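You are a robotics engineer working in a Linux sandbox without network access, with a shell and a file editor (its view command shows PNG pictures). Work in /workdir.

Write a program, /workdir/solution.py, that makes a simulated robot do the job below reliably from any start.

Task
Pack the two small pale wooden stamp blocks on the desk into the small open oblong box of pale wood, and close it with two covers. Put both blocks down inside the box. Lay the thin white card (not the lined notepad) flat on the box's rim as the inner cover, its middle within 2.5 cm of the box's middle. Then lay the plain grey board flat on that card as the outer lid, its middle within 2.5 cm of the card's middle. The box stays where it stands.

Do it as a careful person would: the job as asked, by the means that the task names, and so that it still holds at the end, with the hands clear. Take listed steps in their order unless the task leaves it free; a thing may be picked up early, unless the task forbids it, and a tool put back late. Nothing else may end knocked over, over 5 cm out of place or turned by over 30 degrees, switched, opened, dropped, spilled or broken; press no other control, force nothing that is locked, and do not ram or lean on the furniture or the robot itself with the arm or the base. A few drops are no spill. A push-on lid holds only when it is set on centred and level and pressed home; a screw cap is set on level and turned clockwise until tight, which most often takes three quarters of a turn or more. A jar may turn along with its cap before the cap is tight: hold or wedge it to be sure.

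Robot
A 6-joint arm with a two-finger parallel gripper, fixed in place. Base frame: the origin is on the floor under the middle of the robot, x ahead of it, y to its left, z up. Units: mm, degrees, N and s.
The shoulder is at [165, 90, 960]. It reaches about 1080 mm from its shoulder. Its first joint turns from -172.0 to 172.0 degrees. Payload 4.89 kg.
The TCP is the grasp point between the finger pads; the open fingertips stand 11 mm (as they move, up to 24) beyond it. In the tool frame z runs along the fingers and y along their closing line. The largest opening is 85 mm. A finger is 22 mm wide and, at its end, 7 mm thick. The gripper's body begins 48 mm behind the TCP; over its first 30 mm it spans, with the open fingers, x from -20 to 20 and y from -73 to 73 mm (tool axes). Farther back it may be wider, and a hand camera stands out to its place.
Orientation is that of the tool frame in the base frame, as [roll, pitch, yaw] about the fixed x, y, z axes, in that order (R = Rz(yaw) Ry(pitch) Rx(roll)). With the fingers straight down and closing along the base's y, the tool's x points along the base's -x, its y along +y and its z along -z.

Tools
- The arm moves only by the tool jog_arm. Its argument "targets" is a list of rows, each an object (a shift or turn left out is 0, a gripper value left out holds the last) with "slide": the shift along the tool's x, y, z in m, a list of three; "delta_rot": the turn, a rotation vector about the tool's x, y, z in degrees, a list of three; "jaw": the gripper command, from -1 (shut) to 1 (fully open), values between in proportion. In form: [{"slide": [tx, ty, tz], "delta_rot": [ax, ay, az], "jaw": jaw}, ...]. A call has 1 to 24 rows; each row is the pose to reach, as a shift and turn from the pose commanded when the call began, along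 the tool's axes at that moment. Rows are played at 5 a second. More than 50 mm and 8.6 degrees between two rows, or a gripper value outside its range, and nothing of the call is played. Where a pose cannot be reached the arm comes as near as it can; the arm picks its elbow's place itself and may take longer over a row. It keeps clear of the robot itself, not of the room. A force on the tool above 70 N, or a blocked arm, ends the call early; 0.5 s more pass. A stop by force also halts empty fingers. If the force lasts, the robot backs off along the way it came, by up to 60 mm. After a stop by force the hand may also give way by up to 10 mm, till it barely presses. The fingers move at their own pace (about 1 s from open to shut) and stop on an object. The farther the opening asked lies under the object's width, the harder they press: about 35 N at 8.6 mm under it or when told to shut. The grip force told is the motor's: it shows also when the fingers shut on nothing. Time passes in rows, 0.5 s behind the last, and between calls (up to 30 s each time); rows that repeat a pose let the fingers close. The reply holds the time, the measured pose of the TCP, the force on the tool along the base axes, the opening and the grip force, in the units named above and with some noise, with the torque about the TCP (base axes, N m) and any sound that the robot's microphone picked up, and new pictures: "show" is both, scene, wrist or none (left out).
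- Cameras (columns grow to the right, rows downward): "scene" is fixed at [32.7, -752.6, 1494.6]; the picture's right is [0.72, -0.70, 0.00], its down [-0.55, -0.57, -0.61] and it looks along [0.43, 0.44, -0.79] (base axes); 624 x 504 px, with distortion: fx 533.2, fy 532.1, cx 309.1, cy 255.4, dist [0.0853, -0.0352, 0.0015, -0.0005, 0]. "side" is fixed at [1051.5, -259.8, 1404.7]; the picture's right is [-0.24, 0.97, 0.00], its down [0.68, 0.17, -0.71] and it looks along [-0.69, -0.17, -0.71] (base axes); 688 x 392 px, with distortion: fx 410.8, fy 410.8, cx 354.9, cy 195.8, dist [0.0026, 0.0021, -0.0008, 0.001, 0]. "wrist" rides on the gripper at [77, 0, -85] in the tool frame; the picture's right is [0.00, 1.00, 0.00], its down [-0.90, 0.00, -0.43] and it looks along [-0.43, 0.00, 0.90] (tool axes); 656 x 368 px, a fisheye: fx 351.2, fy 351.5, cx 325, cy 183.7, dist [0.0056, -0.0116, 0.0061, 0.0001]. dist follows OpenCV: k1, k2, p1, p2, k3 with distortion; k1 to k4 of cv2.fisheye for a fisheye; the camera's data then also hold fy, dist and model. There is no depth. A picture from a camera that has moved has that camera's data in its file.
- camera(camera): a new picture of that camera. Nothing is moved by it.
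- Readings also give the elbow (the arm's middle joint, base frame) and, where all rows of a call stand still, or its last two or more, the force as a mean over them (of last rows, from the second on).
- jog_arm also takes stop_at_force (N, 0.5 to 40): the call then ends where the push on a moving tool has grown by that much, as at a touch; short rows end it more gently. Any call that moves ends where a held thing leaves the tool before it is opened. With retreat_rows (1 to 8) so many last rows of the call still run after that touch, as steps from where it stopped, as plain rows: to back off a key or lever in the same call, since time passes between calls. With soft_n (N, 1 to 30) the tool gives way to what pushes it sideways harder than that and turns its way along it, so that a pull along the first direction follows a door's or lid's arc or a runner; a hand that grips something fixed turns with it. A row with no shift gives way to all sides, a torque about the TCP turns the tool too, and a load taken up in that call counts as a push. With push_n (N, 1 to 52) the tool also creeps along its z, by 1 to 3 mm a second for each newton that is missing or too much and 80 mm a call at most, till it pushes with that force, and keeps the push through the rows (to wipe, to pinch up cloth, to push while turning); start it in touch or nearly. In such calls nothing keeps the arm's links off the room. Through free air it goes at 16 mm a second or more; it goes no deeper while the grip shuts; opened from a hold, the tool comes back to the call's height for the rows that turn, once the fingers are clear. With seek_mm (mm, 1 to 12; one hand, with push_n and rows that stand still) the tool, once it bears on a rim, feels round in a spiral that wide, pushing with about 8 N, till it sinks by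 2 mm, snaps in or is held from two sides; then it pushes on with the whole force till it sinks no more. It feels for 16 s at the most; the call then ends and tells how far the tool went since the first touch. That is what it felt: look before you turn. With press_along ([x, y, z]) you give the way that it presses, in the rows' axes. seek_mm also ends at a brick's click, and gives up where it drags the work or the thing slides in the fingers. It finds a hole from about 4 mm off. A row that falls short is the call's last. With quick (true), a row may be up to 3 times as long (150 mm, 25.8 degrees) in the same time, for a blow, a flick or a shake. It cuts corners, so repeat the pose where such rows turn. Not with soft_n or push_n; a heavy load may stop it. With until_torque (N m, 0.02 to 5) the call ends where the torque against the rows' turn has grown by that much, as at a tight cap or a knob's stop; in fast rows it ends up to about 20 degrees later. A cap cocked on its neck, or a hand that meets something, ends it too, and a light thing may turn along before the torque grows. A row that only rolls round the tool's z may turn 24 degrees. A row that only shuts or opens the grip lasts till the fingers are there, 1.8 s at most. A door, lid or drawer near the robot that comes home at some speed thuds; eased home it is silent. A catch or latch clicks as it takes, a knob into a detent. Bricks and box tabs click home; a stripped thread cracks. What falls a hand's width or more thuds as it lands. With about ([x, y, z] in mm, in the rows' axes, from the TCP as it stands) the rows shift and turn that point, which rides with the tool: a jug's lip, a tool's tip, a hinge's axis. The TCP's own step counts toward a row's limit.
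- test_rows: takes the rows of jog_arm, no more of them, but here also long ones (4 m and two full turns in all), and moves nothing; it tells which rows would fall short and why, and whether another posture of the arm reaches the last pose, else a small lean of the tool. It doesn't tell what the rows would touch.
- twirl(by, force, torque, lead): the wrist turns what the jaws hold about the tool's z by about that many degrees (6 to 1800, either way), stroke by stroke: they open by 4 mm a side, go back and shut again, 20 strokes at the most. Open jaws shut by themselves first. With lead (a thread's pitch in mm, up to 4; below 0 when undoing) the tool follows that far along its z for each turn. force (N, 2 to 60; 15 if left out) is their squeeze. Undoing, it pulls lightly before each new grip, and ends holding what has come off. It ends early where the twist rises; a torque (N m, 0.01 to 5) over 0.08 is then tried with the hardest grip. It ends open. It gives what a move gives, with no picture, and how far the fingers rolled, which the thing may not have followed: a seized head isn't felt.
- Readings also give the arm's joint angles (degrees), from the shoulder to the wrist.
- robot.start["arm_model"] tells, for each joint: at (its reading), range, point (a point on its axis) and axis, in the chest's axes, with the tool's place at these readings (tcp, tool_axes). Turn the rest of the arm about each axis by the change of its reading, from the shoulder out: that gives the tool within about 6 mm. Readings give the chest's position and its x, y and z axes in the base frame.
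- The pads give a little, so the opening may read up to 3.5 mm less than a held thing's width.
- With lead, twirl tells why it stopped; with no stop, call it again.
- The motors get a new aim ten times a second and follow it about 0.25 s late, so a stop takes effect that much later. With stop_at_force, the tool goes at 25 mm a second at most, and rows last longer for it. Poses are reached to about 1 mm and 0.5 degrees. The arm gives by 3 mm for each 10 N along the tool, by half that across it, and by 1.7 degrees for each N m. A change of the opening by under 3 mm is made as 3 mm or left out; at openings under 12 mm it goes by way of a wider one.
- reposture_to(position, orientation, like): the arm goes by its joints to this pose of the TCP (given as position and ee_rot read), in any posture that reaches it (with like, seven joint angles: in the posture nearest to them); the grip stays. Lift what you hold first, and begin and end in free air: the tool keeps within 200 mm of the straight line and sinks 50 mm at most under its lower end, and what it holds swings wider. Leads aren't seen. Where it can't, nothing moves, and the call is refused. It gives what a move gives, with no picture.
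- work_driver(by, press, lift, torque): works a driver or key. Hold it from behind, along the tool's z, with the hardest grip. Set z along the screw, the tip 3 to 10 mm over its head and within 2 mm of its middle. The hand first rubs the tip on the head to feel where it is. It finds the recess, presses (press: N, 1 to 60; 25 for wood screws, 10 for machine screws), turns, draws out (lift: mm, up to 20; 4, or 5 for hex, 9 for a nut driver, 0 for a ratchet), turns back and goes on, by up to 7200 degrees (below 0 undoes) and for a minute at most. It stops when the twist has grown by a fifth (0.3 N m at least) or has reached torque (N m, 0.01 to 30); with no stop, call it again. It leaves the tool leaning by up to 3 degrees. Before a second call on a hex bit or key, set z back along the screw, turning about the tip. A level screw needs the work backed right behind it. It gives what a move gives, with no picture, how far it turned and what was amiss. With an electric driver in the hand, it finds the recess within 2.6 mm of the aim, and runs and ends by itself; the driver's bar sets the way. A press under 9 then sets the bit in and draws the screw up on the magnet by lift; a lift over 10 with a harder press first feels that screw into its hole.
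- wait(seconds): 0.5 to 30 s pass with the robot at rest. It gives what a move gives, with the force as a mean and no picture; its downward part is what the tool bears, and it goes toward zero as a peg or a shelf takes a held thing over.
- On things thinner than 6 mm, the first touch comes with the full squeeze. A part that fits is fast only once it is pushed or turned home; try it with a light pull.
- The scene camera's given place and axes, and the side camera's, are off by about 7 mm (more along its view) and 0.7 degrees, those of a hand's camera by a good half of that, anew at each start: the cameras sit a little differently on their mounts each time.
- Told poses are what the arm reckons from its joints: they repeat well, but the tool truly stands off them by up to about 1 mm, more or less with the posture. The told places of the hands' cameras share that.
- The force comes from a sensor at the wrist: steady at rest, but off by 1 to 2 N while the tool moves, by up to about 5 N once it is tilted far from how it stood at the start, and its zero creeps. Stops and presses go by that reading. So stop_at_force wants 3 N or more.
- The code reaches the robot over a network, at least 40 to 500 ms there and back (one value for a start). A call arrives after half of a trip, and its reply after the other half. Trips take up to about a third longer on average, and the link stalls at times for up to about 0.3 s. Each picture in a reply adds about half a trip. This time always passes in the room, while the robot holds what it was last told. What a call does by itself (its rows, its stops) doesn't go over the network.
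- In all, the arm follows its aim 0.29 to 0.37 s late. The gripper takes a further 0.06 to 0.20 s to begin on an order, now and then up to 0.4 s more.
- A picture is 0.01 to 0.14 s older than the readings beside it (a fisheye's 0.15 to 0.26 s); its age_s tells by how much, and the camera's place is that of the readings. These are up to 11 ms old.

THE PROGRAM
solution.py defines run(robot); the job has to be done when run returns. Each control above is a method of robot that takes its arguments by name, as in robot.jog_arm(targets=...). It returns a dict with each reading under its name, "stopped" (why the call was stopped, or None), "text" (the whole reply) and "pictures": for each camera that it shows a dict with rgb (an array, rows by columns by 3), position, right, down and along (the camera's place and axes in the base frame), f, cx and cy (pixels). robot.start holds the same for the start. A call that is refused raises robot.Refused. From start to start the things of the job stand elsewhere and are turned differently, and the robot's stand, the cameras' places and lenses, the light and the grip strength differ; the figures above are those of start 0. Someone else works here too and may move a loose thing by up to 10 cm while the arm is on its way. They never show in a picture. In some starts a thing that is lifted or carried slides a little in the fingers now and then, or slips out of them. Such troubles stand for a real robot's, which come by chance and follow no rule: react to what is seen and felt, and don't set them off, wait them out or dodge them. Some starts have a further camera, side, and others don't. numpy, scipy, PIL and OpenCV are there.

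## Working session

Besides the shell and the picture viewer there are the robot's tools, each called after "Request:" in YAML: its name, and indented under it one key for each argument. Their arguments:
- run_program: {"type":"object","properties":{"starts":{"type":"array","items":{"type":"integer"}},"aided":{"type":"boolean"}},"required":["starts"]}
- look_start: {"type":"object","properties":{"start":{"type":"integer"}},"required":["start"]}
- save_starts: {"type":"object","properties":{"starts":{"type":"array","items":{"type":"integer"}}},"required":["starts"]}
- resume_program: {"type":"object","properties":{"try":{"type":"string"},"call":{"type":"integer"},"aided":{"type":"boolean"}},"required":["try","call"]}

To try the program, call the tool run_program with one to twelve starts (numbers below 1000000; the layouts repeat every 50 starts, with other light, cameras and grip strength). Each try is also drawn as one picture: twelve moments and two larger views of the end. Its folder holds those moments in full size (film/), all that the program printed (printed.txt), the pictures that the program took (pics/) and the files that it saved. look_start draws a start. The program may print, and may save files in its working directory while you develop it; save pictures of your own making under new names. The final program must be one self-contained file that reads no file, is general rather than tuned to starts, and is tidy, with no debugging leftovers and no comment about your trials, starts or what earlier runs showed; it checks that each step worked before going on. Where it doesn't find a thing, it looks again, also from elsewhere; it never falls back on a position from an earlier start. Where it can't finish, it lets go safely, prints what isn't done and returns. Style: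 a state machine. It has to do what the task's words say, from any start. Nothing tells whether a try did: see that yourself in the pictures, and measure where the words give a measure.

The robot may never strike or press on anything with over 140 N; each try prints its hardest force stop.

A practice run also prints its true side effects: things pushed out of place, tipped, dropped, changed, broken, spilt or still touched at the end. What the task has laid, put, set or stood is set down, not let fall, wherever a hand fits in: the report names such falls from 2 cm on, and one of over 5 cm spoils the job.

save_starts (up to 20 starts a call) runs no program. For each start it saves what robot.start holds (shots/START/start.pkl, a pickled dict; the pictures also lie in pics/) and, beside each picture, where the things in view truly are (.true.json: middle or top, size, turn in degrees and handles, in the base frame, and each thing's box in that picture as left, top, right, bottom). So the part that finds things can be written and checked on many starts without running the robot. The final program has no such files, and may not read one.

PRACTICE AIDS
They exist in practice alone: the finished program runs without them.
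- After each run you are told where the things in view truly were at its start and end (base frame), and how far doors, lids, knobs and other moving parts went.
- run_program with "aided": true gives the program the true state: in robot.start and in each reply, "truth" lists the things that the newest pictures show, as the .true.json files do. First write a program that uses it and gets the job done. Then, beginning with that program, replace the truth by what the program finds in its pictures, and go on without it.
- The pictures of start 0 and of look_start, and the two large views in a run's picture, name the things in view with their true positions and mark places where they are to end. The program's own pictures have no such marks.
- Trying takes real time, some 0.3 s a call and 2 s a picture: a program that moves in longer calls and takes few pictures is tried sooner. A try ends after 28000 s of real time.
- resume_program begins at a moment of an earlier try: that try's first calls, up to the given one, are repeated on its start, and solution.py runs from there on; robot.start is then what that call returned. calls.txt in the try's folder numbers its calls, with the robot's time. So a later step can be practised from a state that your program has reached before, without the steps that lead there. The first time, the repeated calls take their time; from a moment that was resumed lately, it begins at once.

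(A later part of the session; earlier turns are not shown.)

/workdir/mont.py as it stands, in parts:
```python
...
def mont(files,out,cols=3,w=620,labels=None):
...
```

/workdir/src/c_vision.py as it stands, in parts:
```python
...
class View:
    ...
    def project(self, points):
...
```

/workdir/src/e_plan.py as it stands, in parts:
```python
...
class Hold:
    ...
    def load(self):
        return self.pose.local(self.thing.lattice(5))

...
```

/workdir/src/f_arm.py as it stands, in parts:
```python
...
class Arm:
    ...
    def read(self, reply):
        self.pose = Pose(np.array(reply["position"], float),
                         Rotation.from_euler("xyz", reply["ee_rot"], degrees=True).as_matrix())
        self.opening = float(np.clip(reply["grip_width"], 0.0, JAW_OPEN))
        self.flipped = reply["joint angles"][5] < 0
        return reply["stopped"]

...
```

```bash
cd /workdir; cat dev/hook.py dev/x2.py dev/ed.py dev/common.py dev/runs.py dev/show.py dev/pl.py dev/rnd.py build.sh; ls runs
```

```text
# ======== dev hook ========
import pickle as _pk, time as _tm, traceback as _tb
_N={'card':'insert card','board':'cover board','box':'wooden box','stamp':'wooden stamp'}
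_LOG=open('log.txt','w'); _T={}; _ALL={}; _H={}; _VIEWS=[]; _CALLS=[0]; _NOW=[0.0]
def _log(*a):
    print(*a,file=_LOG,flush=True)
def _err(t):
    if t is None: return 'None'
    s='%s@(%.0f,%.0f,%.0f,y%.0f) s%.2f'%(t.shape.name,t.x,t.y,t.foot,t.yaw,t.score)
    c=_T.get(_N[t.shape.name])
    if not c: return s
    c=min(c,key=lambda u:np.hypot(u['centre'][0]-t.x,u['centre'][1]-t.y))
    return s+' e(%.1f %.1f %.1f)'%(t.x-c['centre'][0],t.y-c['centre'][1],wrap(t.yaw-c['yaw']-(90 if t.shape is BOARD else 0),180))
class _Spy:
    def __init__(s,r): s._r=r; s.start=r.start; s.Refused=r.Refused; s._note(r.start)
    def _note(s,d):
        new={}
        for t in d.get('truth') or []:
            if t['name'] in _N.values(): new.setdefault(t['name'],[]).append(t)
        for k,v in new.items():
            f=lambda L:[(u['centre'],u['yaw'],u['tilt']) for u in L]
            ch=[x for x in f(v) if x not in f(_T.get(k,[]))]
            job=_JOB[0]; hold=job and job.hold
            if hold and _N[hold.thing.shape.name]==k and 'position' in d:
                P=Pose(np.array(d['position']),Rotation.from_euler('xyz',d['ee_rot'],degrees=True).as_matrix())
                u=min(f(v),key=lambda x:np.linalg.norm(P.place-x[0])); loc=P.local(np.array(u[0]))
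                if _H.get('h') is not hold: _H.update(h=hold,loc=hold.pose.local(hold.thing.point(height=hold.thing.shape.height/2)),n=0)
                if np.linalg.norm(loc-_H['loc'])>(2.5 if _H['n'] else 5): _log('** SLID',k,_STATE[0],'#',_CALLS[0],(loc-_H['loc']).round(1),u)
                _H.update(loc=loc,n=1); ch=[x for x in ch if x!=u]
            for x in ch:
                old=min(f(_ALL.get(k,[])) or [x],key=lambda o:np.linalg.norm(np.subtract(o[0],x[0]))); dist=np.linalg.norm(np.subtract(old[0],x[0]))
                mine=(_STATE[0]=='slide_cover' and 'position' in d and np.linalg.norm(np.subtract(d['position'],x[0]))<95) or _STATE[0]=='make_room' or (k=='wooden stamp' and dist>115)
                _log('** MOVED' if dist>6 and not mine else '      truth',k,x,*(['from',old,_STATE[0],'#',_CALLS[0]] if dist>6 and not mine else []))
            _ALL[k]=v if len(v)>=len(_ALL.get(k,[])) else v+[max(_ALL[k],key=lambda o:np.linalg.norm(np.subtract(o['centre'],v[0]['centre'])))]
        _T.update(new)
    def __getattr__(s,name):
        fn=getattr(s._r,name)
        def call(**kw):
            _CALLS[0]+=1
            d=fn(**kw); _NOW[0]=d.get('t',_NOW[0])
            if 'position' in d:
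                _log('   #%d %s n%d %s t%.0f p%s F%s w%.1f q%s %s'%(_CALLS[0],name[:3],len(kw.get('targets',[])),{k:v for k,v in kw.items() if k in('stop_at_force','push_n')} or '',d['t'],d['position'],d['ft_force'],d['grip_width'],[int(x) for x in np.delete(d['joint angles'],2)],(d['stopped'] or '')[:60]))
                for line in d['text'].split('\n'):
                    if line.split(':')[0] not in ('t','position','ee_rot','ft_force','ft_torque','grip_width','gripper_force','joint angles','elbow','chest position','chest axes','stopped','truth','mean force',"joints allow a turn about the tool's z of") and not line.startswith('stopped in'): _log('      |',line[:200])
            else: _log('   #%d %s'%(_CALLS[0],name))
            s._note(d)
            return d
        return call
def _wrap(cls,name,after):
    old=getattr(cls,name)
    def new(self,*a,**k):
        r=old(self,*a,**k); after(self,r,*a); return r
    setattr(cls,name,new)
_wrap(Scene,'recognise',lambda s,r,v,t:_log('  recognise',t.shape.name,_err(r)))
_wrap(Scene,'read_packed',lambda s,r,v:_log('  packed',*[_err(t) for t in r]))
_wrap(Scene,'read_things',lambda s,r,v:_log('  things',*[_err(t) for t in s.things()]))
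_wrap(Scene,'recalibrate',lambda s,r,v:_log('  recal',np.round(s.mount,1),'z',s.desk.z,*[_err(t) for t in s.things()]))
_wrap(Scene,'read_desk',lambda s,r,v:_log('  desk',s.desk,np.round(s.mount,1)))
def _saveview(arm,view,*a):
    import copy
    _VIEWS.append(dict(call=_CALLS[0],state=_STATE[0],place=arm.pose.place,axes=arm.pose.axes,opening=arm.opening,picture=view.picture,parts=view.hand_parts,truth=copy.deepcopy(_T),
        desk=dict(vars(_JOB[0].scene.desk)),mount=_JOB[0].scene.mount,things=[(t.shape.name,t.x,t.y,t.yaw,t.foot) for t in _JOB[0].scene.things()]))
_wrap(Arm,'view',_saveview)
_STATE=['']; _JOB=[None]; _SEQ=[]
def _state(name):
    old=getattr(Job,name)
    def new(self):
        _STATE[0]=name; _SEQ.append(''.join(w[0] for w in name.split('_')).upper() if name!='check_cover' else 'CC'); _SEQ[-1]=_SEQ[-1]; _log('==',name,'call',_CALLS[0],'t',_NOW[0])
        try: return old(self)
        except self.setbacks as e: _log('!!',repr(e)); raise
    setattr(Job,name,new)
for _s in State:
    if hasattr(Job,_s.name.lower()): _state(_s.name.lower())
def _spyfn(name,show):
    old=globals()[name]
    def new(*a,**k):
        r=old(*a,**k); _log('  ',name,show(r)); return r
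    globals()[name]=new
_spyfn('plan_stamp',lambda r:r[0])
_wrap(Scene,'confirm',lambda s,r,v,t:_log('  confirm',t.shape.name,r))
_spyfn('plan_slide',lambda r:(r[0].pose.place.round(),r[1].round(),r[0].width,r[0].pose.axes[:,2].round(2),round(bearing(r[0].pose.axes[:,0]))))
_spyfn('plan_lay',lambda r:(r[0].place.round(1),r[0].axes[:,2].round(2),r[1]))
def run(robot):
    t0=_tm.time(); job=_JOB[0]=Job(_Spy(robot))
    try: job.run()
    except Exception: _log(_tb.format_exc()); print(_tb.format_exc()[-600:])
    _log('SEQ',*_SEQ); print(' '.join(_SEQ),'| t %.0f calls %d pics %d real %.0f'%(_NOW[0],_CALLS[0],len(_VIEWS),_tm.time()-t0))
    _pk.dump(_VIEWS,open('views.pkl','wb'))

def run(robot):
    job=_JOB[0]=Job(_Spy(robot)); arm,scene=job.arm,job.scene
    v=_pk.load(open('/workdir/runs/009_start6/views.pkl','rb'))[-1] if False else None
    scene.desk=Desk(z=735.,edge_y=-411.,sorter_x=42.,shade=np.array([736.,-644]),foot=np.array([811.,-667]))
    scene.box=Thing(BOX,841,-527,5,735); job.mapped=True; arm.grip(85)
    def now(shape,turned=0):
        u=min(_T['wooden stamp'],key=lambda u:u['centre'][0]); _log('NOW',u); return Thing(shape,u['centre'][0],u['centre'][1],-104+turned,735.)
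    def looks(t,tag):
        _STATE[0]=tag; job.overview()
        for k in (0,1,4): job.look_at(t,k)
    def tumble(t,aim,lean,width,new_h):
        c=t.point(height=t.shape.height/2); a=hand_down(aim,lean); P=Pose(c-fingertip(width)*a[:,2],a)
        job.travel(P.back(65),width+16); arm.feel(P,4.); arm.grip(0); arm.move(P.shifted(60*UP),10.)
        b=hand_down(aim,-lean); c2=t.point(height=new_h/2); Q=Pose(c2-fingertip(width)*b[:,2],b)
        arm.move(Q.shifted(60*UP),10.); arm.feel(Q.shifted(-2*UP),2.5,3.); arm.grip(width+10); arm.move(Q.back(65),10.); arm.view()
    SIDE=Shape('stamp',48,23,34); END=Shape('stamp',34,23,48)
    t=now(SIDE); looks(t,'side')
    tumble(t,-14,45,48,23); t=now(STAMP); looks(t,'down')
    tumble(t,76,45,34,48); t=now(END,90); looks(t,'end')
    _pk.dump(_VIEWS,open('views.pkl','wb'))
def sub(f,a,b):
    f='src/'+f+'.py'; s=open(f).read(); assert s.count(a)==1,(f,a,s.count(a)); open(f,'w').write(s.replace(a,b))
def between(f,a,b,new):
    f='src/'+f+'.py'; s=open(f).read(); i=s.index(a); j=s.index(b,i) if b else len(s); open(f,'w').write(s[:i]+new+s[j:])
import sys,time,pickle,glob,os; sys.path.insert(0,'.')
from tr import truth
from mont import mont
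exec(''.join(open(f).read() for f in sorted(glob.glob('src/[a-z]_*.py'))))
def parts(p,R,w,pad=6):
    out=[]
    for side in (-1,1):
        for sp in finger_spheres(w,side):
            pts=(sp[:,None,:3]+(sp[:,None,3:]+pad)*np.vstack([np.eye(3),-np.eye(3)])).reshape(-1,3)
            out.append(pts@R.T+p)
    return out
NAMES={'card':'insert card','board':'cover board','box':'wooden box','stamp':'wooden stamp'}
def err(t,T):
    if t is None: return 'None'
    c=min((u for u in T if u['name']==NAMES[t.shape.name]),key=lambda u:np.hypot(u['centre'][0]-t.x,u['centre'][1]-t.y))
    return '%s %.2f(%.1f %.1f %.1f)'%(t.shape.name,t.score,t.x-c['centre'][0],t.y-c['centre'][1],wrap(t.yaw-c['yaw']-(90 if t.shape is BOARD else 0),180))
def survey_views(s):
    L=pickle.load(open(f'runs/006_start{s}/log.pkl','rb'))
    return [View(l[3]['pictures']['wrist'],parts(l[1],l[2],85)) for l in L]
# helpers for offline tests on saved views
exec(open('dev/common.py').read())
def load(run):
    out=[]
    for v in pickle.load(open(f'runs/{run}/views.pkl','rb')):
        w=View(v['picture'],v['parts']); d=Desk(**v['desk']); w.seat(v['mount'])
        out.append((v,w,d))
    return out
def true_things(v):
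    return [u for L in v['truth'].values() for u in L]
SH={'card':CARD,'board':BOARD,'box':BOX,'stamp':STAMP}
def known(v): return [Thing(SH[n],x,y,yaw,foot) for n,x,y,yaw,foot in v['things']]
# show.py run call... -> v/a.png
import pickle,cv2,numpy as np,sys
sys.path.insert(0,'.'); from mont import mont
ims=[];lab=[]
for a in sys.argv[1:]:
    if 'start' in a: run=a; V=pickle.load(open(f'runs/{run}/views.pkl','rb')); continue
    for v in V:
        if v['call']==int(a): ims.append(np.ascontiguousarray(np.asarray(v['picture']['rgb'])[...,::-1])); lab.append(run[4:]+' #'+a+' '+v['state'])
mont(ims,'v/a.png',2,520,lab)
exec(open('dev/common.py').read())
def scene_of(s):
    T=truth(s); dk=[t for t in T if t['name']=='cane desk top'][0]['top']; S=Scene()
    S.desk=Desk(edge_y=dk[1]+334,sorter_x=dk[0]-108,shade=np.array([dk[0]+586,dk[1]+101.+DS]),foot=np.array([dk[0]+661,dk[1]+78.]))
    g=lambda sh:[Thing(sh,t['centre'][0],t['centre'][1],t['yaw']+(90 if sh is BOARD else 0),735.) for t in T if t['name']==NAMES[sh.name]]
    S.box=g(BOX)[0]; S.lying={CARD:g(CARD)[0],BOARD:g(BOARD)[0]}; S.loose=g(STAMP); return S
DS=float(os.environ.get("DS",0))
def sim(S,out):
    for t in S.things():
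        n=len(viewpoints(S,t,LOOK_DISTANCE[t.shape.name],False))
        if n<3: out.append(f'FEWVIEWS {t.shape.name} {n}')
    for k in range(5):
        if not S.loose: break
        if S.packed and abs(np.subtract(*free_stretch(S.box,S.packed[0])))<SLOT:
            st=S.packed[0]; side=np.sign(S.box.local(st.point())[0]); S.packed=[st.at(S.box.point(5*side,0,5),st.yaw+4)]
            a,b=plan_shove(S); S.packed=[st.at(S.box.point(38*side,0,5),st.yaw+2)]; out.append('sh%d'%np.degrees(np.arccos(-a.axes[2,2]+-1e-9)))
        P,pl=plan_stamp(S,S.loose[0],[]); g,en=plan_set_down(S,P.hold(S.loose[0]),pl); out+=['ENTRY']*bool(np.linalg.norm(en-g.point())>1); S.loose.pop(0)
        (S.packed if g.foot>736 else S.loose).insert(0,g); out.append('%s%d'%('in' if g.foot>736 else 'ASIDE',P.lean))
    for sh in (CARD,BOARD):
        c=S.lying[sh]
        for k in range(8):
            if can_take(S,c,S.things(c),2.0): break
            h,w=plan_slide(S,c); c=c.at(c.point()+w); S.lying[sh]=c
            out.append('sl%d/%d/%d'%(np.degrees(np.arccos(-h.pose.axes[2,2]-1e-9))+.1,h.width,bearing(h.pose.axes[:,0])))
        else: out.append('NOTAKE')
        vp=viewpoints(S,c,300,True); h=edge_hold(S.desk,c)
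        hub=Pose(S.desk.point(520,-130,265),hand_level(-65)); R=Room([S.desk,*S.things()],85,None,True)
        if not vp or not R.route(hub,vp[0],S.desk.inward,42) or not R.route(vp[0],h.pose.back(35),S.desk.inward,42): out.append('NOROUTE %d'%len(vp))
        del S.lying[sh]; p,o,g=plan_lay(S,h)
        if not Room([S.desk,*S.things()],h.width,h.load(),True).route(h.pose.shifted(85*UP),p.shifted(30*UP),S.desk.inward,25): out.append('NOCARRY')
        out.append('lay%d/%d/%d'%(wrap(g.yaw-S.box.yaw,90),np.degrees(np.arcsin(-p.axes[2,2]))+.1,g.gap_to(S.support(sh))+.1)); S.laid[sh]=g
        try: S.laid[sh]=m=moved(g,[-20,0,0]); plan_retake(S,m)
        except Trouble: out.append('nort')
        S.laid[sh]=g
if __name__=='__main__':
  for s in eval(sys.argv[1]):
    t0=time.time(); o=[]
    try: sim(scene_of(s),o)
    except Trouble as e: o+=['FAIL',e]
    print(s,*o,'%.0fs'%(time.time()-t0),flush=True)
exec(open('/workdir/dev/pl.py').read().split('if __name__')[0])
def rscene(seed):
    r=np.random.default_rng(seed); dx=r.choice([50,100,150]); dy=r.choice([-695,-745,-795]); S=Scene()
    S.desk=d=Desk(edge_y=dy+334,sorter_x=dx-108,shade=np.array([dx+586,dy+101.])+r.normal(0,2,2),foot=np.array([dx+661,dy+78.]))
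    def put(sh,xr,dr,yaw,placed):
        while True:
            p=d.point(dx+r.uniform(*xr),r.uniform(*dr)); t=Thing(sh,p[0],p[1],yaw,735.)
            if np.hypot(t.x-60,t.y)>960: continue
            if sh is BOX and np.linalg.norm(t.lattice(9)[:,:2]-d.shade,axis=1).min()<75: continue
            if np.linalg.norm(t.lattice(9)[:,:2]-d.foot,axis=1).min()<85: continue
            if all(min(o.distance(t.lattice(9)).min(),t.distance(o.lattice(9)).min())>8 for o in placed): return t
    S.box=put(BOX,(450,700),(74,215) if r.random()<.4 else (74,120),5.,[]); c=put(CARD,(180,520),(40,225),0.,[S.box]); b=put(BOARD,(-28,250),(55,205),90.,[S.box,c])
    S.lying={CARD:c,BOARD:b}
    for k in range(2): S.loose.append(put(STAMP,(100,560),(28,260),r.uniform(0,180),S.things()))
    return S
if __name__=='__main__':
  for s in eval(sys.argv[1]):
    t0=time.time(); o=[]; S=rscene(s); info=[(t.shape.name[:2],int(t.x-S.desk.sorter_x-108),int(S.desk.depth(t.xy))) for t in S.things()]
    try: sim(S,o)
    except Trouble as e: o+=['FAIL',e]
    print(s,*o,'%.0fs'%(time.time()-t0),S.desk.sorter_x+108,S.desk.edge_y,info,flush=True)
#!/bin/bash
# build.sh [dev]
cd /workdir; cat src/[a-z]_*.py > solution.py; [ "$1" = dev ] && cat dev/hook.py >> solution.py; python3 -m py_compile solution.py && wc -l solution.py; rm -rf __pycache__
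003_start0
004_start0
005_start0
006_start10
006_start13
006_start18
006_start20
006_start22
006_start26
006_start28
006_start3
006_start39
006_start4
006_start5
006_start8
007_start0
008_start1
008_start2
008_start3
008_start4
008_start5
008_start6
008_start7
008_start8
009_start13
009_start15
009_start18
009_start2
009_start21
009_start22
009_start26
009_start39
009_start6
009_start9
010_start21
010_start22
```

```bash
cd /workdir; ls -la runs/010_start21 runs/010_start22 runs/009_start6; cat runs/010_start22/printed.txt | head -20; sed -n 55,72p runs/009_start6/calls.txt | cut -c1-200; tail -25 solution.py | cut -c1-150; nproc
```

```text
runs/009_start6:
total 43548
drwxr-xr-x  4 agent agent     4096 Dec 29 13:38 .
drwxr-xr-x 38 agent agent     4096 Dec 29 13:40 ..
-rw-r--r--  1 agent agent     2840 Jan  1  1970 calls.txt
drwxr-xr-x  2 agent agent     4096 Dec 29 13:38 film
-rw-r--r--  1 agent agent  1642646 Jan  1  1970 film.png
-rw-r--r--  1 agent agent    17320 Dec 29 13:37 log.txt
drwxr-xr-x  2 agent agent     4096 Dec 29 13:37 pics
-rw-r--r--  1 agent agent      677 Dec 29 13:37 printed.txt
-rw-r--r--  1 agent agent    79707 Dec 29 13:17 solution.py
-rw-r--r--  1 agent agent 42813485 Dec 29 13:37 views.pkl

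runs/010_start21:
total 1300
drwxr-xr-x  4 agent agent    4096 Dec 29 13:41 .
drwxr-xr-x 38 agent agent    4096 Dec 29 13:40 ..
-rw-r--r--  1 agent agent    5529 Jan  1  1970 calls.txt
drwxr-xr-x  2 agent agent    4096 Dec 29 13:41 film
-rw-r--r--  1 agent agent 1222482 Jan  1  1970 film.png
-rw-r--r--  1 agent agent    3369 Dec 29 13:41 log.txt
drwxr-xr-x  2 agent agent    4096 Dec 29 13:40 pics
-rw-r--r--  1 agent agent       0 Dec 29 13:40 printed.txt
-rw-r--r--  1 agent agent   75386 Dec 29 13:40 solution.py

runs/010_start22:
total 1476
drwxr-xr-x  4 agent agent    4096 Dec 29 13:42 .
drwxr-xr-x 38 agent agent    4096 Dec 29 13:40 ..
-rw-r--r--  1 agent agent    5529 Jan  1  1970 calls.txt
drwxr-xr-x  2 agent agent    4096 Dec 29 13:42 film
-rw-r--r--  1 agent agent 1402092 Jan  1  1970 film.png
-rw-r--r--  1 agent agent    3369 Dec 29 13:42 log.txt
drwxr-xr-x  2 agent agent    4096 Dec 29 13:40 pics
-rw-r--r--  1 agent agent       0 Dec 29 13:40 printed.txt
-rw-r--r--  1 agent agent   75386 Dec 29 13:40 solution.py
55 169.2 s jog_arm
56 172.4 s jog_arm
57 176.7 s jog_arm
58 178.1 s jog_arm
59 178.4 s camera
60 181.1 s jog_arm
61 181.4 s camera
62 184.1 s jog_arm
63 184.4 s camera
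64 188.3 s jog_arm
65 188.6 s camera
66 205.5 s jog_arm
67 205.8 s camera
68 212.3 s jog_arm
69 212.6 s camera
70 217.8 s jog_arm
71 219.1 s jog_arm
72 219.4 s camera
    try: job.run()
    except Exception: _log(_tb.format_exc()); print(_tb.format_exc()[-600:])
    _log('SEQ',*_SEQ); print(' '.join(_SEQ),'| t %.0f calls %d pics %d real %.0f'%(_NOW[0],_CALLS[0],len(_VIEWS),_tm.time()-t0))
    _pk.dump(_VIEWS,open('views.pkl','wb'))

def run(robot):
    job=_JOB[0]=Job(_Spy(robot)); arm,scene=job.arm,job.scene
    v=_pk.load(open('/workdir/runs/009_start6/views.pkl','rb'))[-1] if False else None
    scene.desk=Desk(z=735.,edge_y=-411.,sorter_x=42.,shade=np.array([736.,-644]),foot=np.array([811.,-667]))
    scene.box=Thing(BOX,841,-527,5,735); job.mapped=True; arm.grip(85)
    def now(shape,turned=0):
        u=min(_T['wooden stamp'],key=lambda u:u['centre'][0]); _log('NOW',u); return Thing(shape,u['centre'][0],u['centre'][1],-104+turned,735.)
    def looks(t,tag):
        _STATE[0]=tag; job.overview()
        for k in (0,1,4): job.look_at(t,k)
    def tumble(t,aim,lean,width,new_h):
        c=t.point(height=t.shape.height/2); a=hand_down(aim,lean); P=Pose(c-fingertip(width)*a[:,2],a)
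        job.travel(P.back(65),width+16); arm.feel(P,4.); arm.grip(0); arm.move(P.shifted(60*UP),10.)
        b=hand_down(aim,-lean); c2=t.point(height=new_h/2); Q=Pose(c2-fingertip(width)*b[:,2],b)
        arm.move(Q.shifted(60*UP),10.); arm.feel(Q.shifted(-2*UP),2.5,3.); arm.grip(width+10); arm.move(Q.back(65),10.); arm.view()
    SIDE=Shape('stamp',48,23,34); END=Shape('stamp',34,23,48)
    t=now(SIDE); looks(t,'side')
    tumble(t,-14,45,48,23); t=now(STAMP); looks(t,'down')
    tumble(t,76,45,34,48); t=now(END,90); looks(t,'end')
    _pk.dump(_VIEWS,open('views.pkl','wb'))
2
```

Request:
resume_program:
  try: "009_start6"
  call: 60
  aided: true

```text
start 6: the program ran to its end; ended at 338 s after 66 calls; force stops 0; side effects: stamp block tipped; picture: runs/011_start6/film.png
truly, at the start (base frame, mm): wooden stamp middle [480.0, -542.0, 746.0], turned -5.0 degrees; wooden box middle [841.0, -527.0, 760.0], turned 5.0 degrees; wooden stamp middle [282.0, -644.0, 746.0], turned -97.0 degrees; insert card middle [659.0, -512.0, 735.0], turned 0.0 degrees; cane desk top top [150.0, -745.0, 735.0], turned 0.0 degrees; cover board middle [161.0, -517.0, 737.0], turned 0.0 degrees; file folder middle [18.0, -594.0, 987.0], turned -3.0 degrees; file folder middle [2.0, -599.0, 984.0], turned -3.0 degrees; spiral notebook middle [-14.0, -603.0, 977.0], turned -3.0 degrees; journal middle [-46.0, -609.0, 962.0], turned -3.0 degrees; planner middle [-72.0, -607.0, 959.0], turned -3.0 degrees; book middle [-120.0, -620.0, 944.0], turned -3.0 degrees; file folder middle [-145.0, -588.0, 987.0], turned -3.0 degrees; padded envelope middle [-160.0, -588.0, 984.0], turned -3.0 degrees; acrylic file sorter middle [-115.0, -585.0, 862.0], turned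 -3.0 degrees; spiral notebook middle [-175.0, -587.0, 973.0], turned -3.0 degrees
truly, at the end (base frame, mm): wooden stamp middle [803.0, -529.0, 751.0], turned 94.0 degrees; wooden box middle [841.0, -527.0, 760.0], turned 5.0 degrees; wooden stamp middle [316.0, -539.0, 759.0], turned 76.0 degrees; insert card middle [659.0, -512.0, 735.0], turned 0.0 degrees; cane desk top top [150.0, -745.0, 735.0], turned 0.0 degrees; cover board middle [161.0, -517.0, 737.0], turned 0.0 degrees; file folder middle [18.0, -594.0, 987.0], turned -3.0 degrees; file folder middle [2.0, -599.0, 984.0], turned -3.0 degrees; spiral notebook middle [-14.0, -603.0, 977.0], turned -3.0 degrees; keyboard delete key middle [276.0, -889.0, 754.0], slid to -0.0 (shut 0.0, open 2.0); desk mat middle [290.0, -885.0, 736.0], turned -1.0 degrees; journal middle [-46.0, -609.0, 962.0], turned -3.0 degrees; keyboard zero key middle [231.0, -890.0, 754.0], slid to -0.0 (shut 0.0, open 2.0); keyboard nine key middle [207.0, -890.0, 754.0], slid to -0.0 (shut 0.0, open 2.0); keyboard dash key middle [277.0, -910.0, 754.0], slid to -0.0 (shut 0.0, open 2.0); keyboard eight key middle [184.0, -890.0, 754.0], slid to -0.0 (shut 0.0, open 2.0)
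truly, parts that move: desk lamp shade turns from 0 (shut) to 50 (open) degrees: -0 at the start, -0 to -0 on the way, -0 at the end; keyboard delete key slides from 0 (shut) to 2 (open) mm: -0 at the start, -0 to -0 on the way, -0 at the end; keyboard zero key slides from 0 (shut) to 2 (open) mm: -0 at the start, -0 to -0 on the way, -0 at the end; keyboard dash key slides from 0 (shut) to 2 (open) mm: -0 at the start, -0 to -0 on the way, -0 at the end; desk lamp button slides from 0 (shut) to 2 (open) mm: -0 at the start, -0 to -0 on the way, -0 at the end; keyboard nine key slides from 0 (shut) to 2 (open) mm: -0 at the start, -0 to -0 on the way, -0 at the end; keyboard enter key slides from 0 (shut) to 2 (open) mm: -0 at the start, -0 to -0 on the way, -0 at the end; keyboard p key slides from 0 (shut) to 2 (open) mm: -0 at the start, -0 to -0 on the way, -0 at the end
```

```bash
cd /workdir; grep -v '^   #.*camera' runs/011_start6/log.txt | cut -c1-190 | head -70; python3 -c "
import pickle
V=pickle.load(open('runs/011_start6/views.pkl','rb'))
print([(v['call'],v['state']) for v in V])"
```

```text
      truth wooden stamp ([803.0, -529.0, 751.0], 94.0, 0)
      truth wooden stamp ([315.0, -541.0, 752.0], -104.0, 90)
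      truth wooden box ([841.0, -527.0, 760.0], 5.0, 0)
      truth insert card ([659.0, -512.0, 735.0], 0.0, 0)
      truth cover board ([161.0, -517.0, 737.0], 0.0, 0)
   #1 jog n2  t182 p[560.1, -441.3, 1110.6] F[-0.6, -0.8, -0.5] w85.3 q[-56, 21, 69, 89, 79, 83] 
NOW {'name': 'wooden stamp', 'centre': [315.0, -541.0, 752.0], 'size': [48.0, 34.0, 23.0], 'yaw': -104.0, 'tilt': 90, 'foot_top_z': [735.0, 769.0]}
   #2 jog n10  t185 p[299.9, -399.0, 1164.9] F[0.5, -0.5, -0.7] w85.3 q[-75, -6, 92, 86, 90, 14] 
   #3 jog n2  t187 p[300.4, -400.5, 1164.7] F[-0.1, -0.5, -0.7] w85.3 q[-75, -5, 92, 86, 90, 14] 
   #5 jog n8  t190 p[560.0, -439.2, 1110.6] F[-0.4, -0.6, 0.2] w85.3 q[-56, 21, 69, 89, 80, 83] 
   #7 jog n8  t193 p[380.0, -549.7, 1130.5] F[-0.3, -0.7, 0.0] w85.3 q[-72, 22, 63, 78, 87, 16] 
   #9 jog n14  t197 p[479.5, -630.1, 1118.9] F[-0.3, 0.3, 0.3] w85.3 q[-66, 37, 42, 80, 89, -66] 
   #11 jog n15  t202 p[314.8, -574.0, 879.4] F[0.0, -0.3, 0.1] w85.3 q[-78, 26, 97, 124, 90, 11] 
   #13 jog n15  t206 p[347.2, -541.0, 879.0] F[-0.5, -0.5, -0.7] w85.3 q[-74, 24, 100, 125, 90, -74] 
   #15 jog n22  t212 p[318.0, -537.9, 866.5] F[-1.1, 0.3, 0.1] w85.3 q[-77, 23, 103, 127, 90, 57] 
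   #17 jog n14  t217 p[374.0, -556.1, 813.3] F[-1.1, -0.3, -0.4] w64.5 q[-61, 50, 68, 85, 121, 142] 
   #18 jog n18 {'stop_at_force': 4.0} t222 p[330.3, -543.7, 766.8] F[-0.5, -1.2, 0.2] w64.5 q[-64, 49, 78, 95, 122, 140] 
   #19 jog n2  t224 p[330.5, -543.7, 767.0] F[-0.5, -0.9, 0.0] w48.1 q[-64, 49, 78, 95, 122, 140] 
      truth wooden stamp ([315.0, -540.0, 752.0], -104.0, 90)
   #20 jog n8  t226 p[329.4, -545.6, 827.2] F[-0.4, -1.1, -0.9] w48.1 q[-64, 45, 76, 88, 122, 140] 
** MOVED wooden stamp ([314.0, -542.0, 812.0], -104.0, 90) from ([315.0, -540.0, 752.0], -104.0, 90) side # 20
   #21 jog n17  t230 p[300.2, -536.7, 822.3] F[0.1, -1.6, 0.1] w48.1 q[-97, 29, 124, 160, 45, 99] 
      truth wooden stamp ([315.0, -541.0, 807.0], -104.0, 180)
   #22 jog n24 {'stop_at_force': 3.0} t236 p[300.4, -537.6, 766.3] F[-0.4, -1.2, 0.2] w48.1 q[-97, 37, 123, 168, 45, 100] 
** MOVED wooden stamp ([315.0, -542.0, 751.0], -104.0, 180) from ([315.0, -541.0, 807.0], -104.0, 180) side # 22
   #23 jog n4 {'stop_at_force': 3.0} t238 p[300.4, -537.5, 762.0] F[0.3, -0.5, 2.0] w48.1 q[-96, 38, 123, 169, 45, 100] stopped in row 4: the force on the tool changed by as much a
      truth wooden stamp ([315.0, -542.0, 747.0], -104.0, 179)
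   #24 jog n2  t240 p[300.4, -537.5, 762.0] F[0.0, -0.4, 1.4] w58.0 q[-96, 38, 123, 169, 45, 100] 
      truth wooden stamp ([315.0, -542.0, 746.0], -104.0, 180)
   #25 jog n8  t242 p[255.6, -526.1, 807.2] F[0.6, -0.9, -0.1] w58.0 q[-102, 28, 126, 157, 44, 92] 
NOW {'name': 'wooden stamp', 'centre': [315.0, -542.0, 746.0], 'size': [48.0, 34.0, 23.0], 'yaw': -104.0, 'tilt': 180, 'foot_top_z': [735.0, 758.0]}
   #27 jog n19  t248 p[299.7, -400.9, 1165.9] F[-0.2, -0.1, 0.1] w84.8 q[-75, -5, 92, 86, 90, 14] 
   #28 jog n2  t249 p[299.6, -400.9, 1164.8] F[-0.4, -0.8, -0.9] w84.8 q[-76, -6, 92, 86, 89, 13] 
   #30 jog n8  t252 p[560.3, -440.0, 1109.5] F[-0.6, -0.9, -0.1] w84.8 q[-56, 21, 69, 89, 80, 83] 
   #32 jog n8  t255 p[379.4, -549.5, 1130.2] F[-0.1, 0.3, -0.5] w84.8 q[-72, 22, 63, 78, 87, 17] 
   #34 jog n14  t259 p[480.6, -629.9, 1119.4] F[-0.7, 0.1, 0.2] w84.8 q[-66, 37, 42, 80, 90, -66] 
   #36 jog n16  t264 p[314.8, -574.7, 867.6] F[0.0, -0.2, 0.5] w84.8 q[-78, 27, 98, 125, 90, 11] 
   #38 jog n15  t269 p[347.2, -542.1, 868.1] F[0.0, -0.3, -0.6] w84.8 q[-74, 25, 100, 126, 89, -74] 
   #40 jog n21  t275 p[318.0, -539.4, 855.9] F[-0.4, -0.2, -0.6] w84.8 q[-77, 24, 104, 129, 90, 57] 
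   #42 jog n12  t279 p[330.5, -481.5, 809.5] F[0.1, -0.6, 1.0] w50.0 q[-63, 36, 130, 203, 117, 32] 
   #43 jog n18 {'stop_at_force': 4.0} t285 p[318.9, -526.1, 762.6] F[0.6, 0.0, 2.0] w50.0 q[-66, 45, 124, 208, 115, 27] 
   #44 jog n2  t288 p[318.9, -526.1, 762.7] F[1.0, -0.2, 2.0] w34.0 q[-66, 45, 124, 208, 115, 27] 
      truth wooden stamp ([315.0, -541.0, 747.0], -104.0, 180)
   #45 jog n8  t290 p[319.1, -525.2, 822.8] F[0.3, 0.0, 0.7] w34.0 q[-66, 35, 126, 200, 115, 28] 
** MOVED wooden stamp ([316.0, -540.0, 804.0], -104.0, 178) from ([315.0, -541.0, 747.0], -104.0, 180) down # 45
   #46 jog n17  t294 p[310.3, -558.0, 835.7] F[-1.6, -2.3, -1.0] w34.0 q[-84, 47, 67, 72, 75, 14] 
** MOVED wooden stamp ([316.0, -539.0, 822.0], 70.0, 88) from ([316.0, -540.0, 804.0], -104.0, 178) down # 46
   #47 jog n24 {'stop_at_force': 3.0} t300 p[311.1, -558.3, 778.5] F[-1.4, -1.7, -0.4] w34.0 q[-84, 51, 69, 78, 76, 14] 
** MOVED wooden stamp ([316.0, -539.0, 764.0], 90.0, 88) from ([316.0, -539.0, 822.0], 70.0, 88) down # 47
   #48 jog n3 {'stop_at_force': 3.0} t302 p[310.9, -558.1, 773.5] F[-1.5, -2.1, -1.0] w34.0 q[-84, 52, 69, 78, 75, 14] 
      truth wooden stamp ([316.0, -539.0, 759.0], 71.0, 88)
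   #49 jog n2  t303 p[311.0, -558.1, 773.5] F[-2.2, -1.6, -1.1] w44.1 q[-84, 52, 69, 78, 76, 14] 
      truth wooden stamp ([316.0, -539.0, 759.0], 76.0, 90)
   #50 jog n8  t306 p[299.8, -602.6, 821.8] F[-1.7, -1.7, -2.1] w44.1 q[-85, 54, 57, 68, 76, 13] 
NOW {'name': 'wooden stamp', 'centre': [316.0, -539.0, 759.0], 'size': [48.0, 34.0, 23.0], 'yaw': 76.0, 'tilt': 90, 'foot_top_z': [735.0, 783.0]}
   #52 jog n13  t310 p[301.0, -399.4, 1164.5] F[-0.1, -1.3, -0.1] w85.3 q[-75, -5, 92, 86, 90, 14] 
   #53 jog n2  t312 p[300.1, -400.0, 1165.6] F[-0.4, -0.4, 0.1] w85.3 q[-75, -5, 92, 86, 90, 14] 
   #55 jog n8  t315 p[560.5, -440.8, 1109.3] F[-1.4, -0.9, -0.8] w85.3 q[-56, 21, 69, 90, 80, 83] 
   #57 jog n8  t318 p[379.6, -549.2, 1130.9] F[-0.2, -1.2, -0.8] w85.3 q[-73, 22, 63, 77, 87, 16] 
   #59 jog n14  t322 p[480.2, -630.6, 1119.1] F[-0.6, -0.2, 0.1] w85.3 q[-66, 37, 42, 80, 90, -66] 
   #61 jog n16  t327 p[316.0, -571.2, 893.7] F[-0.3, -1.5, 0.3] w85.3 q[-78, 25, 97, 122, 90, 11] 
   #63 jog n15  t331 p[348.0, -539.1, 892.6] F[-0.7, -0.4, 0.0] w85.3 q[-74, 23, 100, 123, 89, -74] 
   #65 jog n21  t337 p[319.0, -535.5, 880.7] F[-0.3, 0.1, 0.0] w85.3 q[-77, 22, 103, 126, 90, 57] 
[(4, 'side'), (6, 'side'), (8, 'side'), (10, 'side'), (12, 'side'), (14, 'side'), (16, 'side'), (26, 'side'), (29, 'down'), (31, 'down'), (33, 'down'), (35, 'down'), (37, 'down'), (39, 'down'), (41, 'down'), (51, 'down'), (54, 'end'), (56, 'end'), (58, 'end'), (60, 'end'), (62, 'end'), (64, 'end'), (66, 'end')]
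```

```bash
cd /workdir; cat > dev/f1.py <<'E'
exec(open('dev/runs.py').read())
L=load('011_start6'); ims=[];lab=[]
for v,w,d in L:
    if v['call'] in (4,6,8,10,12,14,16,26,29,33,35,37,39,41,54,58,60,62,64,66):
        u=min(v['truth']['wooden stamp'],key=lambda u:u['centre'][0]); c=w.project(np.array(u['centre'],float)); r=30 if v['place'][2]>1000 else 70
        im=np.asarray(v['picture']['rgb']); im=cv2.copyMakeBorder(im,100,100,100,100,0); x,y=(c+100).astype(int)
        ims.append(cv2.resize(np.ascontiguousarray(im[y-r:y+r,x-r:x+r,::-1]),(240,240),interpolation=cv2.INTER_CUBIC)); lab.append('#%d %s'%(v['call'],v['state']))
mont(ims,'v/a.png',5,240,lab)
E
python3 dev/f1.py
```

```text
(no output)
```

View /workdir/v/a.png

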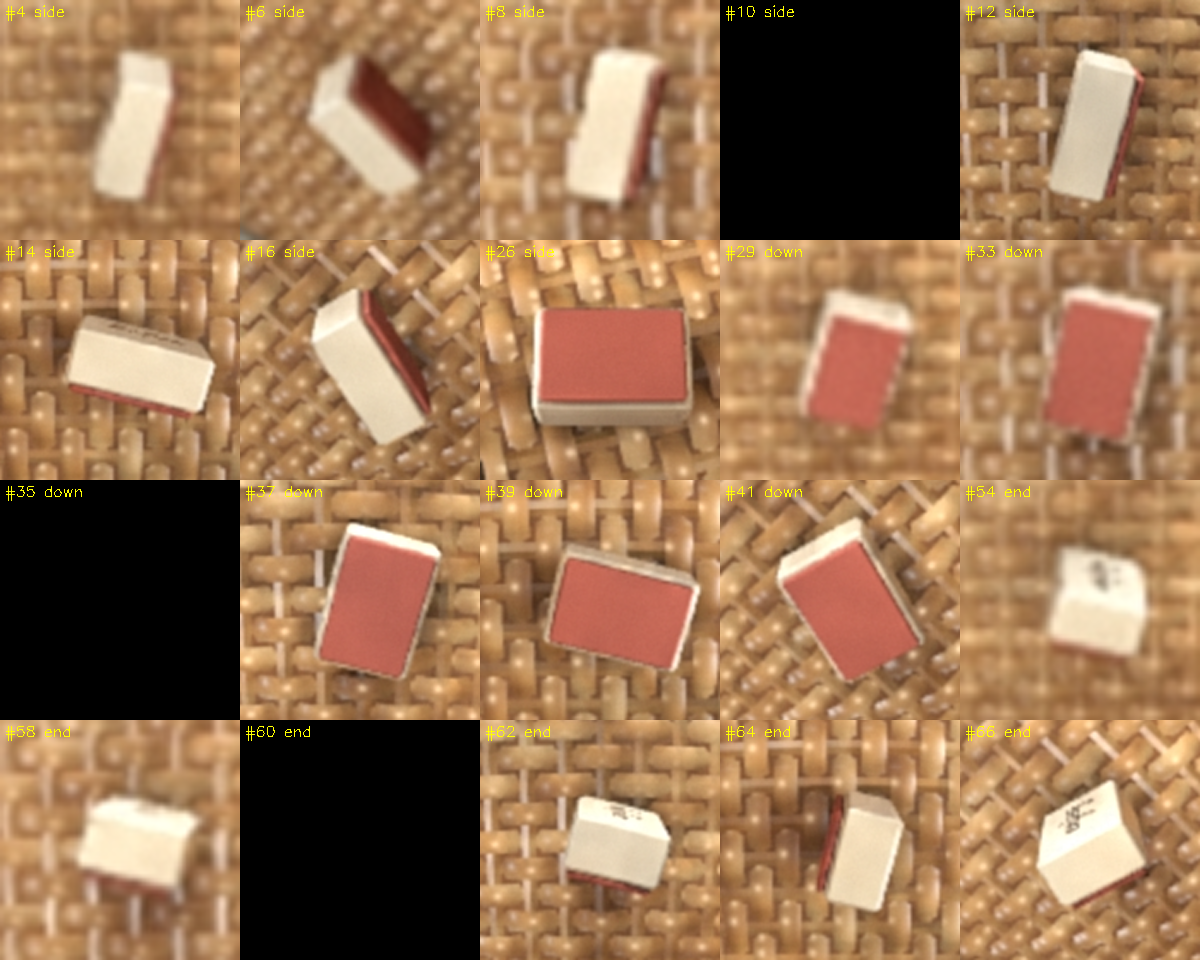

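```bash
cd /workdir; cat dev/x1.py; cat runs/010_start22/log.txt | cut -c1-170 | tail -42
```

```text
def run(robot):
    arm=Arm(robot); hub=np.array([520,-230,1000.])
    arm.move(arm.pose.shifted((1165-arm.pose.place[2])*UP),40); arm.move(Pose(np.array([450,-300,1165.]),arm.pose.axes),40)
    arm.follow(Room([],85).swing(arm.pose,Pose(hub,hand_down(90)),40)); arm.reposture(Pose(hub,hand_level(-65)),True)
    arm.move(Pose(np.array([480,-290,800.]),hand_level(-78)))
    L=open('log.txt','w')
    def ok(x,y,z,h,p=0):
        P=Pose(np.array([x,y,z],float),hand_level(h,p)); s,r=arm.pose.way_to(P)
        t=robot.test_rows(targets=[{'slide':(s/1000).tolist(),'delta_rot':r.tolist()}])['text']
        return 'fall short' not in t,P
    def bis(f,a,b,n=6):
        if not f(a)[0]: return 'bad'
        if f(b)[0]: return 'all'
        for _ in range(n):
            m=(a+b)/2
            if f(m)[0]: a=m
            else: b=m
        P=f(a)[1]; j,l=posture(P,True); return round(a,1),j.round(1).tolist(),l[-2,:3].round().tolist(),l[7,:3].round().tolist()
    for o in (85,30):
        arm.grip(o)
        for x,y,z,p in ((457,-292,737,0),(400,-292,737,0),(600,-292,737,0),(457,-392,737,0),(457,-292,825,0),(750,-330,787,0),(750,-330,787,9)):
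            print(o,'head',x,y,z,p,bis(lambda h:ok(x,y,z,h,p),-70,-125),file=L,flush=True)
    for y in (-292,-342,-392,-440):
        for h in (-80,-90,-100,-110):
            print('x',y,h,bis(lambda x:ok(x,y,737,h),{-80:470,-90:400,-100:340,-110:280}[h],100),file=L,flush=True)
85 head 457 -292 737 0 (-89.8, [-26.8, 51.2, 122.2, 83.4, -153.0, -90.0], [456.0, -50.0, 737.0], [396.0, -170.0, 837.0])
85 head 400 -292 737 0 (-93.2, [-30.2, 50.7, 129.0, 89.7, -153.1, -90.0], [414.0, -50.0, 737.0], [346.0, -166.0, 837.0])
85 head 600 -292 737 0 (-82.9, [-21.0, 55.4, 102.9, 68.3, -151.9, -90.0], [570.0, -52.0, 737.0], [522.0, -177.0, 837.0])
85 head 457 -392 737 0 (-98.4, [-36.4, 52.9, 112.4, 75.3, -151.9, -90.0], [492.0, -153.0, 737.0], [413.0, -260.0, 837.0])
85 head 457 -292 825 0 (-88.9, [-27.1, 37.0, 125.7, 72.7, -151.8, -90.0], [452.0, -50.0, 825.0], [391.0, -169.0, 925.0])
85 head 750 -330 787 0 (-80.3, [-19.8, 60.5, 75.6, 46.1, -150.5, -90.0], [709.0, -91.0, 787.0], [664.0, -218.0, 887.0])
85 head 750 -330 787 9 (-77.7, [-20.5, 59.1, 71.9, 24.7, -146.1, -76.4], [699.0, -96.0, 825.0], [678.0, -232.0, 921.0])
30 head 457 -292 737 0 (-94.9, [-25.5, 51.7, 118.7, 80.4, -159.4, -90.0], [478.0, -51.0, 737.0], [420.0, -172.0, 837.0])
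30 head 400 -292 737 0 (-98.4, [-28.7, 50.9, 125.5, 86.4, -159.7, -90.0], [435.0, -53.0, 737.0], [371.0, -170.0, 837.0])
30 head 600 -292 737 0 (-88.0, [-19.9, 56.6, 99.0, 65.6, -158.1, -90.0], [592.0, -50.0, 737.0], [546.0, -176.0, 837.0])
30 head 457 -392 737 0 (-103.5, [-35.3, 53.8, 108.7, 72.5, -158.2, -90.0], [514.0, -157.0, 737.0], [436.0, -266.0, 837.0])
30 head 457 -292 825 0 (-94.9, [-25.5, 38.4, 121.5, 69.9, -159.4, -90.0], [478.0, -51.0, 825.0], [420.0, -172.0, 925.0])
30 head 750 -330 787 0 (-86.3, [-18.8, 63.0, 69.7, 42.7, -157.5, -90.0], [735.0, -88.0, 787.0], [691.0, -215.0, 887.0])
30 head 750 -330 787 9 (-87.2, [-19.0, 65.3, 58.9, 11.1, -156.5, -68.6], [738.0, -91.0, 825.0], [732.0, -231.0, 917.0])
x -292 -80 (348.6, [-44.4, 54.7, 145.1, 109.8, -125.6, -90.0], [307.0, -54.0, 737.0], [213.0, -149.0, 837.0])
x -292 -90 (306.2, [-43.7, 54.8, 145.3, 110.1, -136.3, -90.0], [306.0, -50.0, 737.0], [214.0, -147.0, 837.0])
x -292 -100 (261.2, [-45.0, 55.0, 145.6, 110.6, -145.0, -90.0], [303.0, -54.0, 737.0], [209.0, -148.0, 837.0])
x -292 -110 bad
x -342 -80 (354.4, [-51.8, 53.0, 142.0, 105.1, -118.2, -90.0], [312.0, -104.0, 737.0], [207.0, -187.0, 837.0])
x -342 -90 (315.6, [-50.6, 52.9, 141.8, 104.7, -129.4, -90.0], [316.0, -100.0, 737.0], [212.0, -185.0, 837.0])
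x -342 -100 (272.5, [-51.3, 52.9, 141.7, 104.6, -138.7, -90.0], [315.0, -104.0, 737.0], [210.0, -187.0, 837.0])
x -342 -110 (232.2, [-52.8, 52.6, 141.0, 103.6, -147.2, -90.0], [315.0, -115.0, 737.0], [208.0, -196.0, 837.0])
x -392 -80 (360.2, [-57.3, 51.7, 137.8, 99.5, -112.7, -90.0], [318.0, -154.0, 737.0], [205.0, -226.0, 837.0])
x -392 -90 (320.3, [-56.4, 51.7, 137.8, 99.5, -123.6, -90.0], [320.0, -150.0, 737.0], [209.0, -224.0, 837.0])
x -392 -100 (280.0, [-56.6, 51.5, 137.3, 98.8, -133.4, -90.0], [322.0, -154.0, 737.0], [210.0, -228.0, 837.0])
x -392 -110 (237.8, [-58.0, 51.4, 136.6, 98.0, -142.0, -90.0], [321.0, -165.0, 737.0], [207.0, -236.0, 837.0])
x -440 -80 (354.4, [-63.1, 51.0, 134.3, 95.3, -106.9, -90.0], [312.0, -202.0, 737.0], [193.0, -262.0, 837.0])
x -440 -90 (310.9, [-63.1, 51.1, 134.8, 95.9, -116.9, -90.0], [311.0, -198.0, 737.0], [191.0, -259.0, 837.0])
x -440 -100 (268.8, [-63.4, 51.1, 134.5, 95.6, -126.6, -90.0], [311.0, -202.0, 737.0], [191.0, -262.0, 837.0])
x -440 -110 (218.1, [-66.1, 51.1, 134.6, 95.6, -133.9, -90.0], [301.0, -213.0, 737.0], [178.0, -267.0, 837.0])
```

```bash
cd /workdir; grep -n '==\|!!\|\*\*' runs/009_start15/log.txt | cut -c1-170 | head -24; grep 'desk\|recal' runs/009_start15/log.txt | cut -c1-420; tail -3 runs/009_start15/calls.txt; python3 - <<'E'
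import pickle
V=pickle.load(open('runs/009_start15/views.pkl','rb')); v=V[-1]; print(v['things'],v['desk'],v['truth']['wooden stamp'])
E
```

```text
6:== map_desk call 0 t 0.0
30:== check_box call 20 t 65.1
35:== take_stamp call 22 t 71.3
48:== put_stamp call 30 t 92.7
57:== check_box call 36 t 110.6
62:== make_room call 38 t 114.9
69:== check_box call 43 t 133.5
74:== take_stamp call 45 t 138.0
80:** MOVED wooden stamp ([627.0, -599.0, 746.0], -177.0, 0) from ([564.0, -612.0, 746.0], -174.0, 0) take_stamp # 48
83:== take_stamp call 49 t 148.8
87:!! Trouble('the hand cannot get at a stamp')
88:== recover call 51 t 153.1
90:== survey call 52 t 157.9
101:== check_box call 61 t 173.0
106:== take_stamp call 63 t 188.0
110:!! Trouble('the hand cannot get at a stamp')
111:== recover call 65 t 192.8
113:== survey call 66 t 197.7
124:== check_box call 75 t 213.0
129:== take_stamp call 77 t 227.9
133:!! Trouble('the hand cannot get at a stamp')
134:== recover call 79 t 232.7
135:== survey call 79 t 232.7
146:== check_box call 88 t 249.3
== map_desk call 0 t 0.0
  desk Desk(z=735.0, edge_y=np.float64(-408.3188939525852), yaw=np.float64(-0.20078808978233434), sorter_x=-58.0, shade=array([ 636.20099541, -644.53930104]), foot=array([ 709.70099541, -668.03930104])) [ 5.   4.5  0.7 -0.4  0.3  0. ]
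  recal [ 3.6  1.9  0.8 -0.1  0.1  0.1] z 734.5832192447006 box@(698,-523,735,y5) s0.91 e(-0.6 0.3 -0.1) card@(407,-450,735,y-0) s0.88 e(-0.6 0.8 -0.1) board@(138,-494,735,y-90) s0.87 e(-0.6 1.9 -0.1) stamp@(388,-602,735,y-48) s0.98 e(-0.7 1.3 -0.3) stamp@(563,-611,735,y5) s0.97 e(-1.1 0.6 -0.6)
144 427.9 s jog_arm
145 428.2 s camera
146 433.2 s jog_arm
[('box', np.float64(698.0099063955153), np.float64(-522.5209617045492), np.float64(4.880240866900199), np.float64(734.5832192447006)), ('card', np.float64(407.49616058530574), np.float64(-450.02144918747416), np.float64(-0.21807941962298913), np.float64(734.5832192447006)), ('board', np.float64(138.34785966090755), np.float64(-494.0145678407659), np.float64(-90.18160633256463), np.float64(734.5832192447006)), ('stamp', np.float64(626.3516848728694), np.float64(-598.5150340816792), np.float64(0.0), np.float64(734.5832192447006)), ('stamp', np.float64(660.634771158175), np.float64(-527.5638823462002), np.float64(89.99953121244639), np.float64(739.5832192447006))] {'z': np.float64(734.5832192447006), 'edge_y': np.float64(-408.3188939525852), 'yaw': np.float64(-0.20078808978233434), 'sorter_x': -58.0, 'shade': array([ 636.20099541, -644.53930104]), 'foot': array([ 709.70099541, -668.03930104])} [{'name': 'wooden stamp', 'centre': [627.0, -599.0, 746.0], 'size': [48.0, 34.0, 23.0], 'yaw': -177.0, 'tilt': 0, 'foot_top_z': [735.0, 758.0]}, {'name': 'wooden stamp', 'centre': [661.0, -528.0, 751.0], 'size': [48.0, 34.0, 23.0], 'yaw': 94.0, 'tilt': 0, 'foot_top_z': [740.0, 763.0]}]
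```

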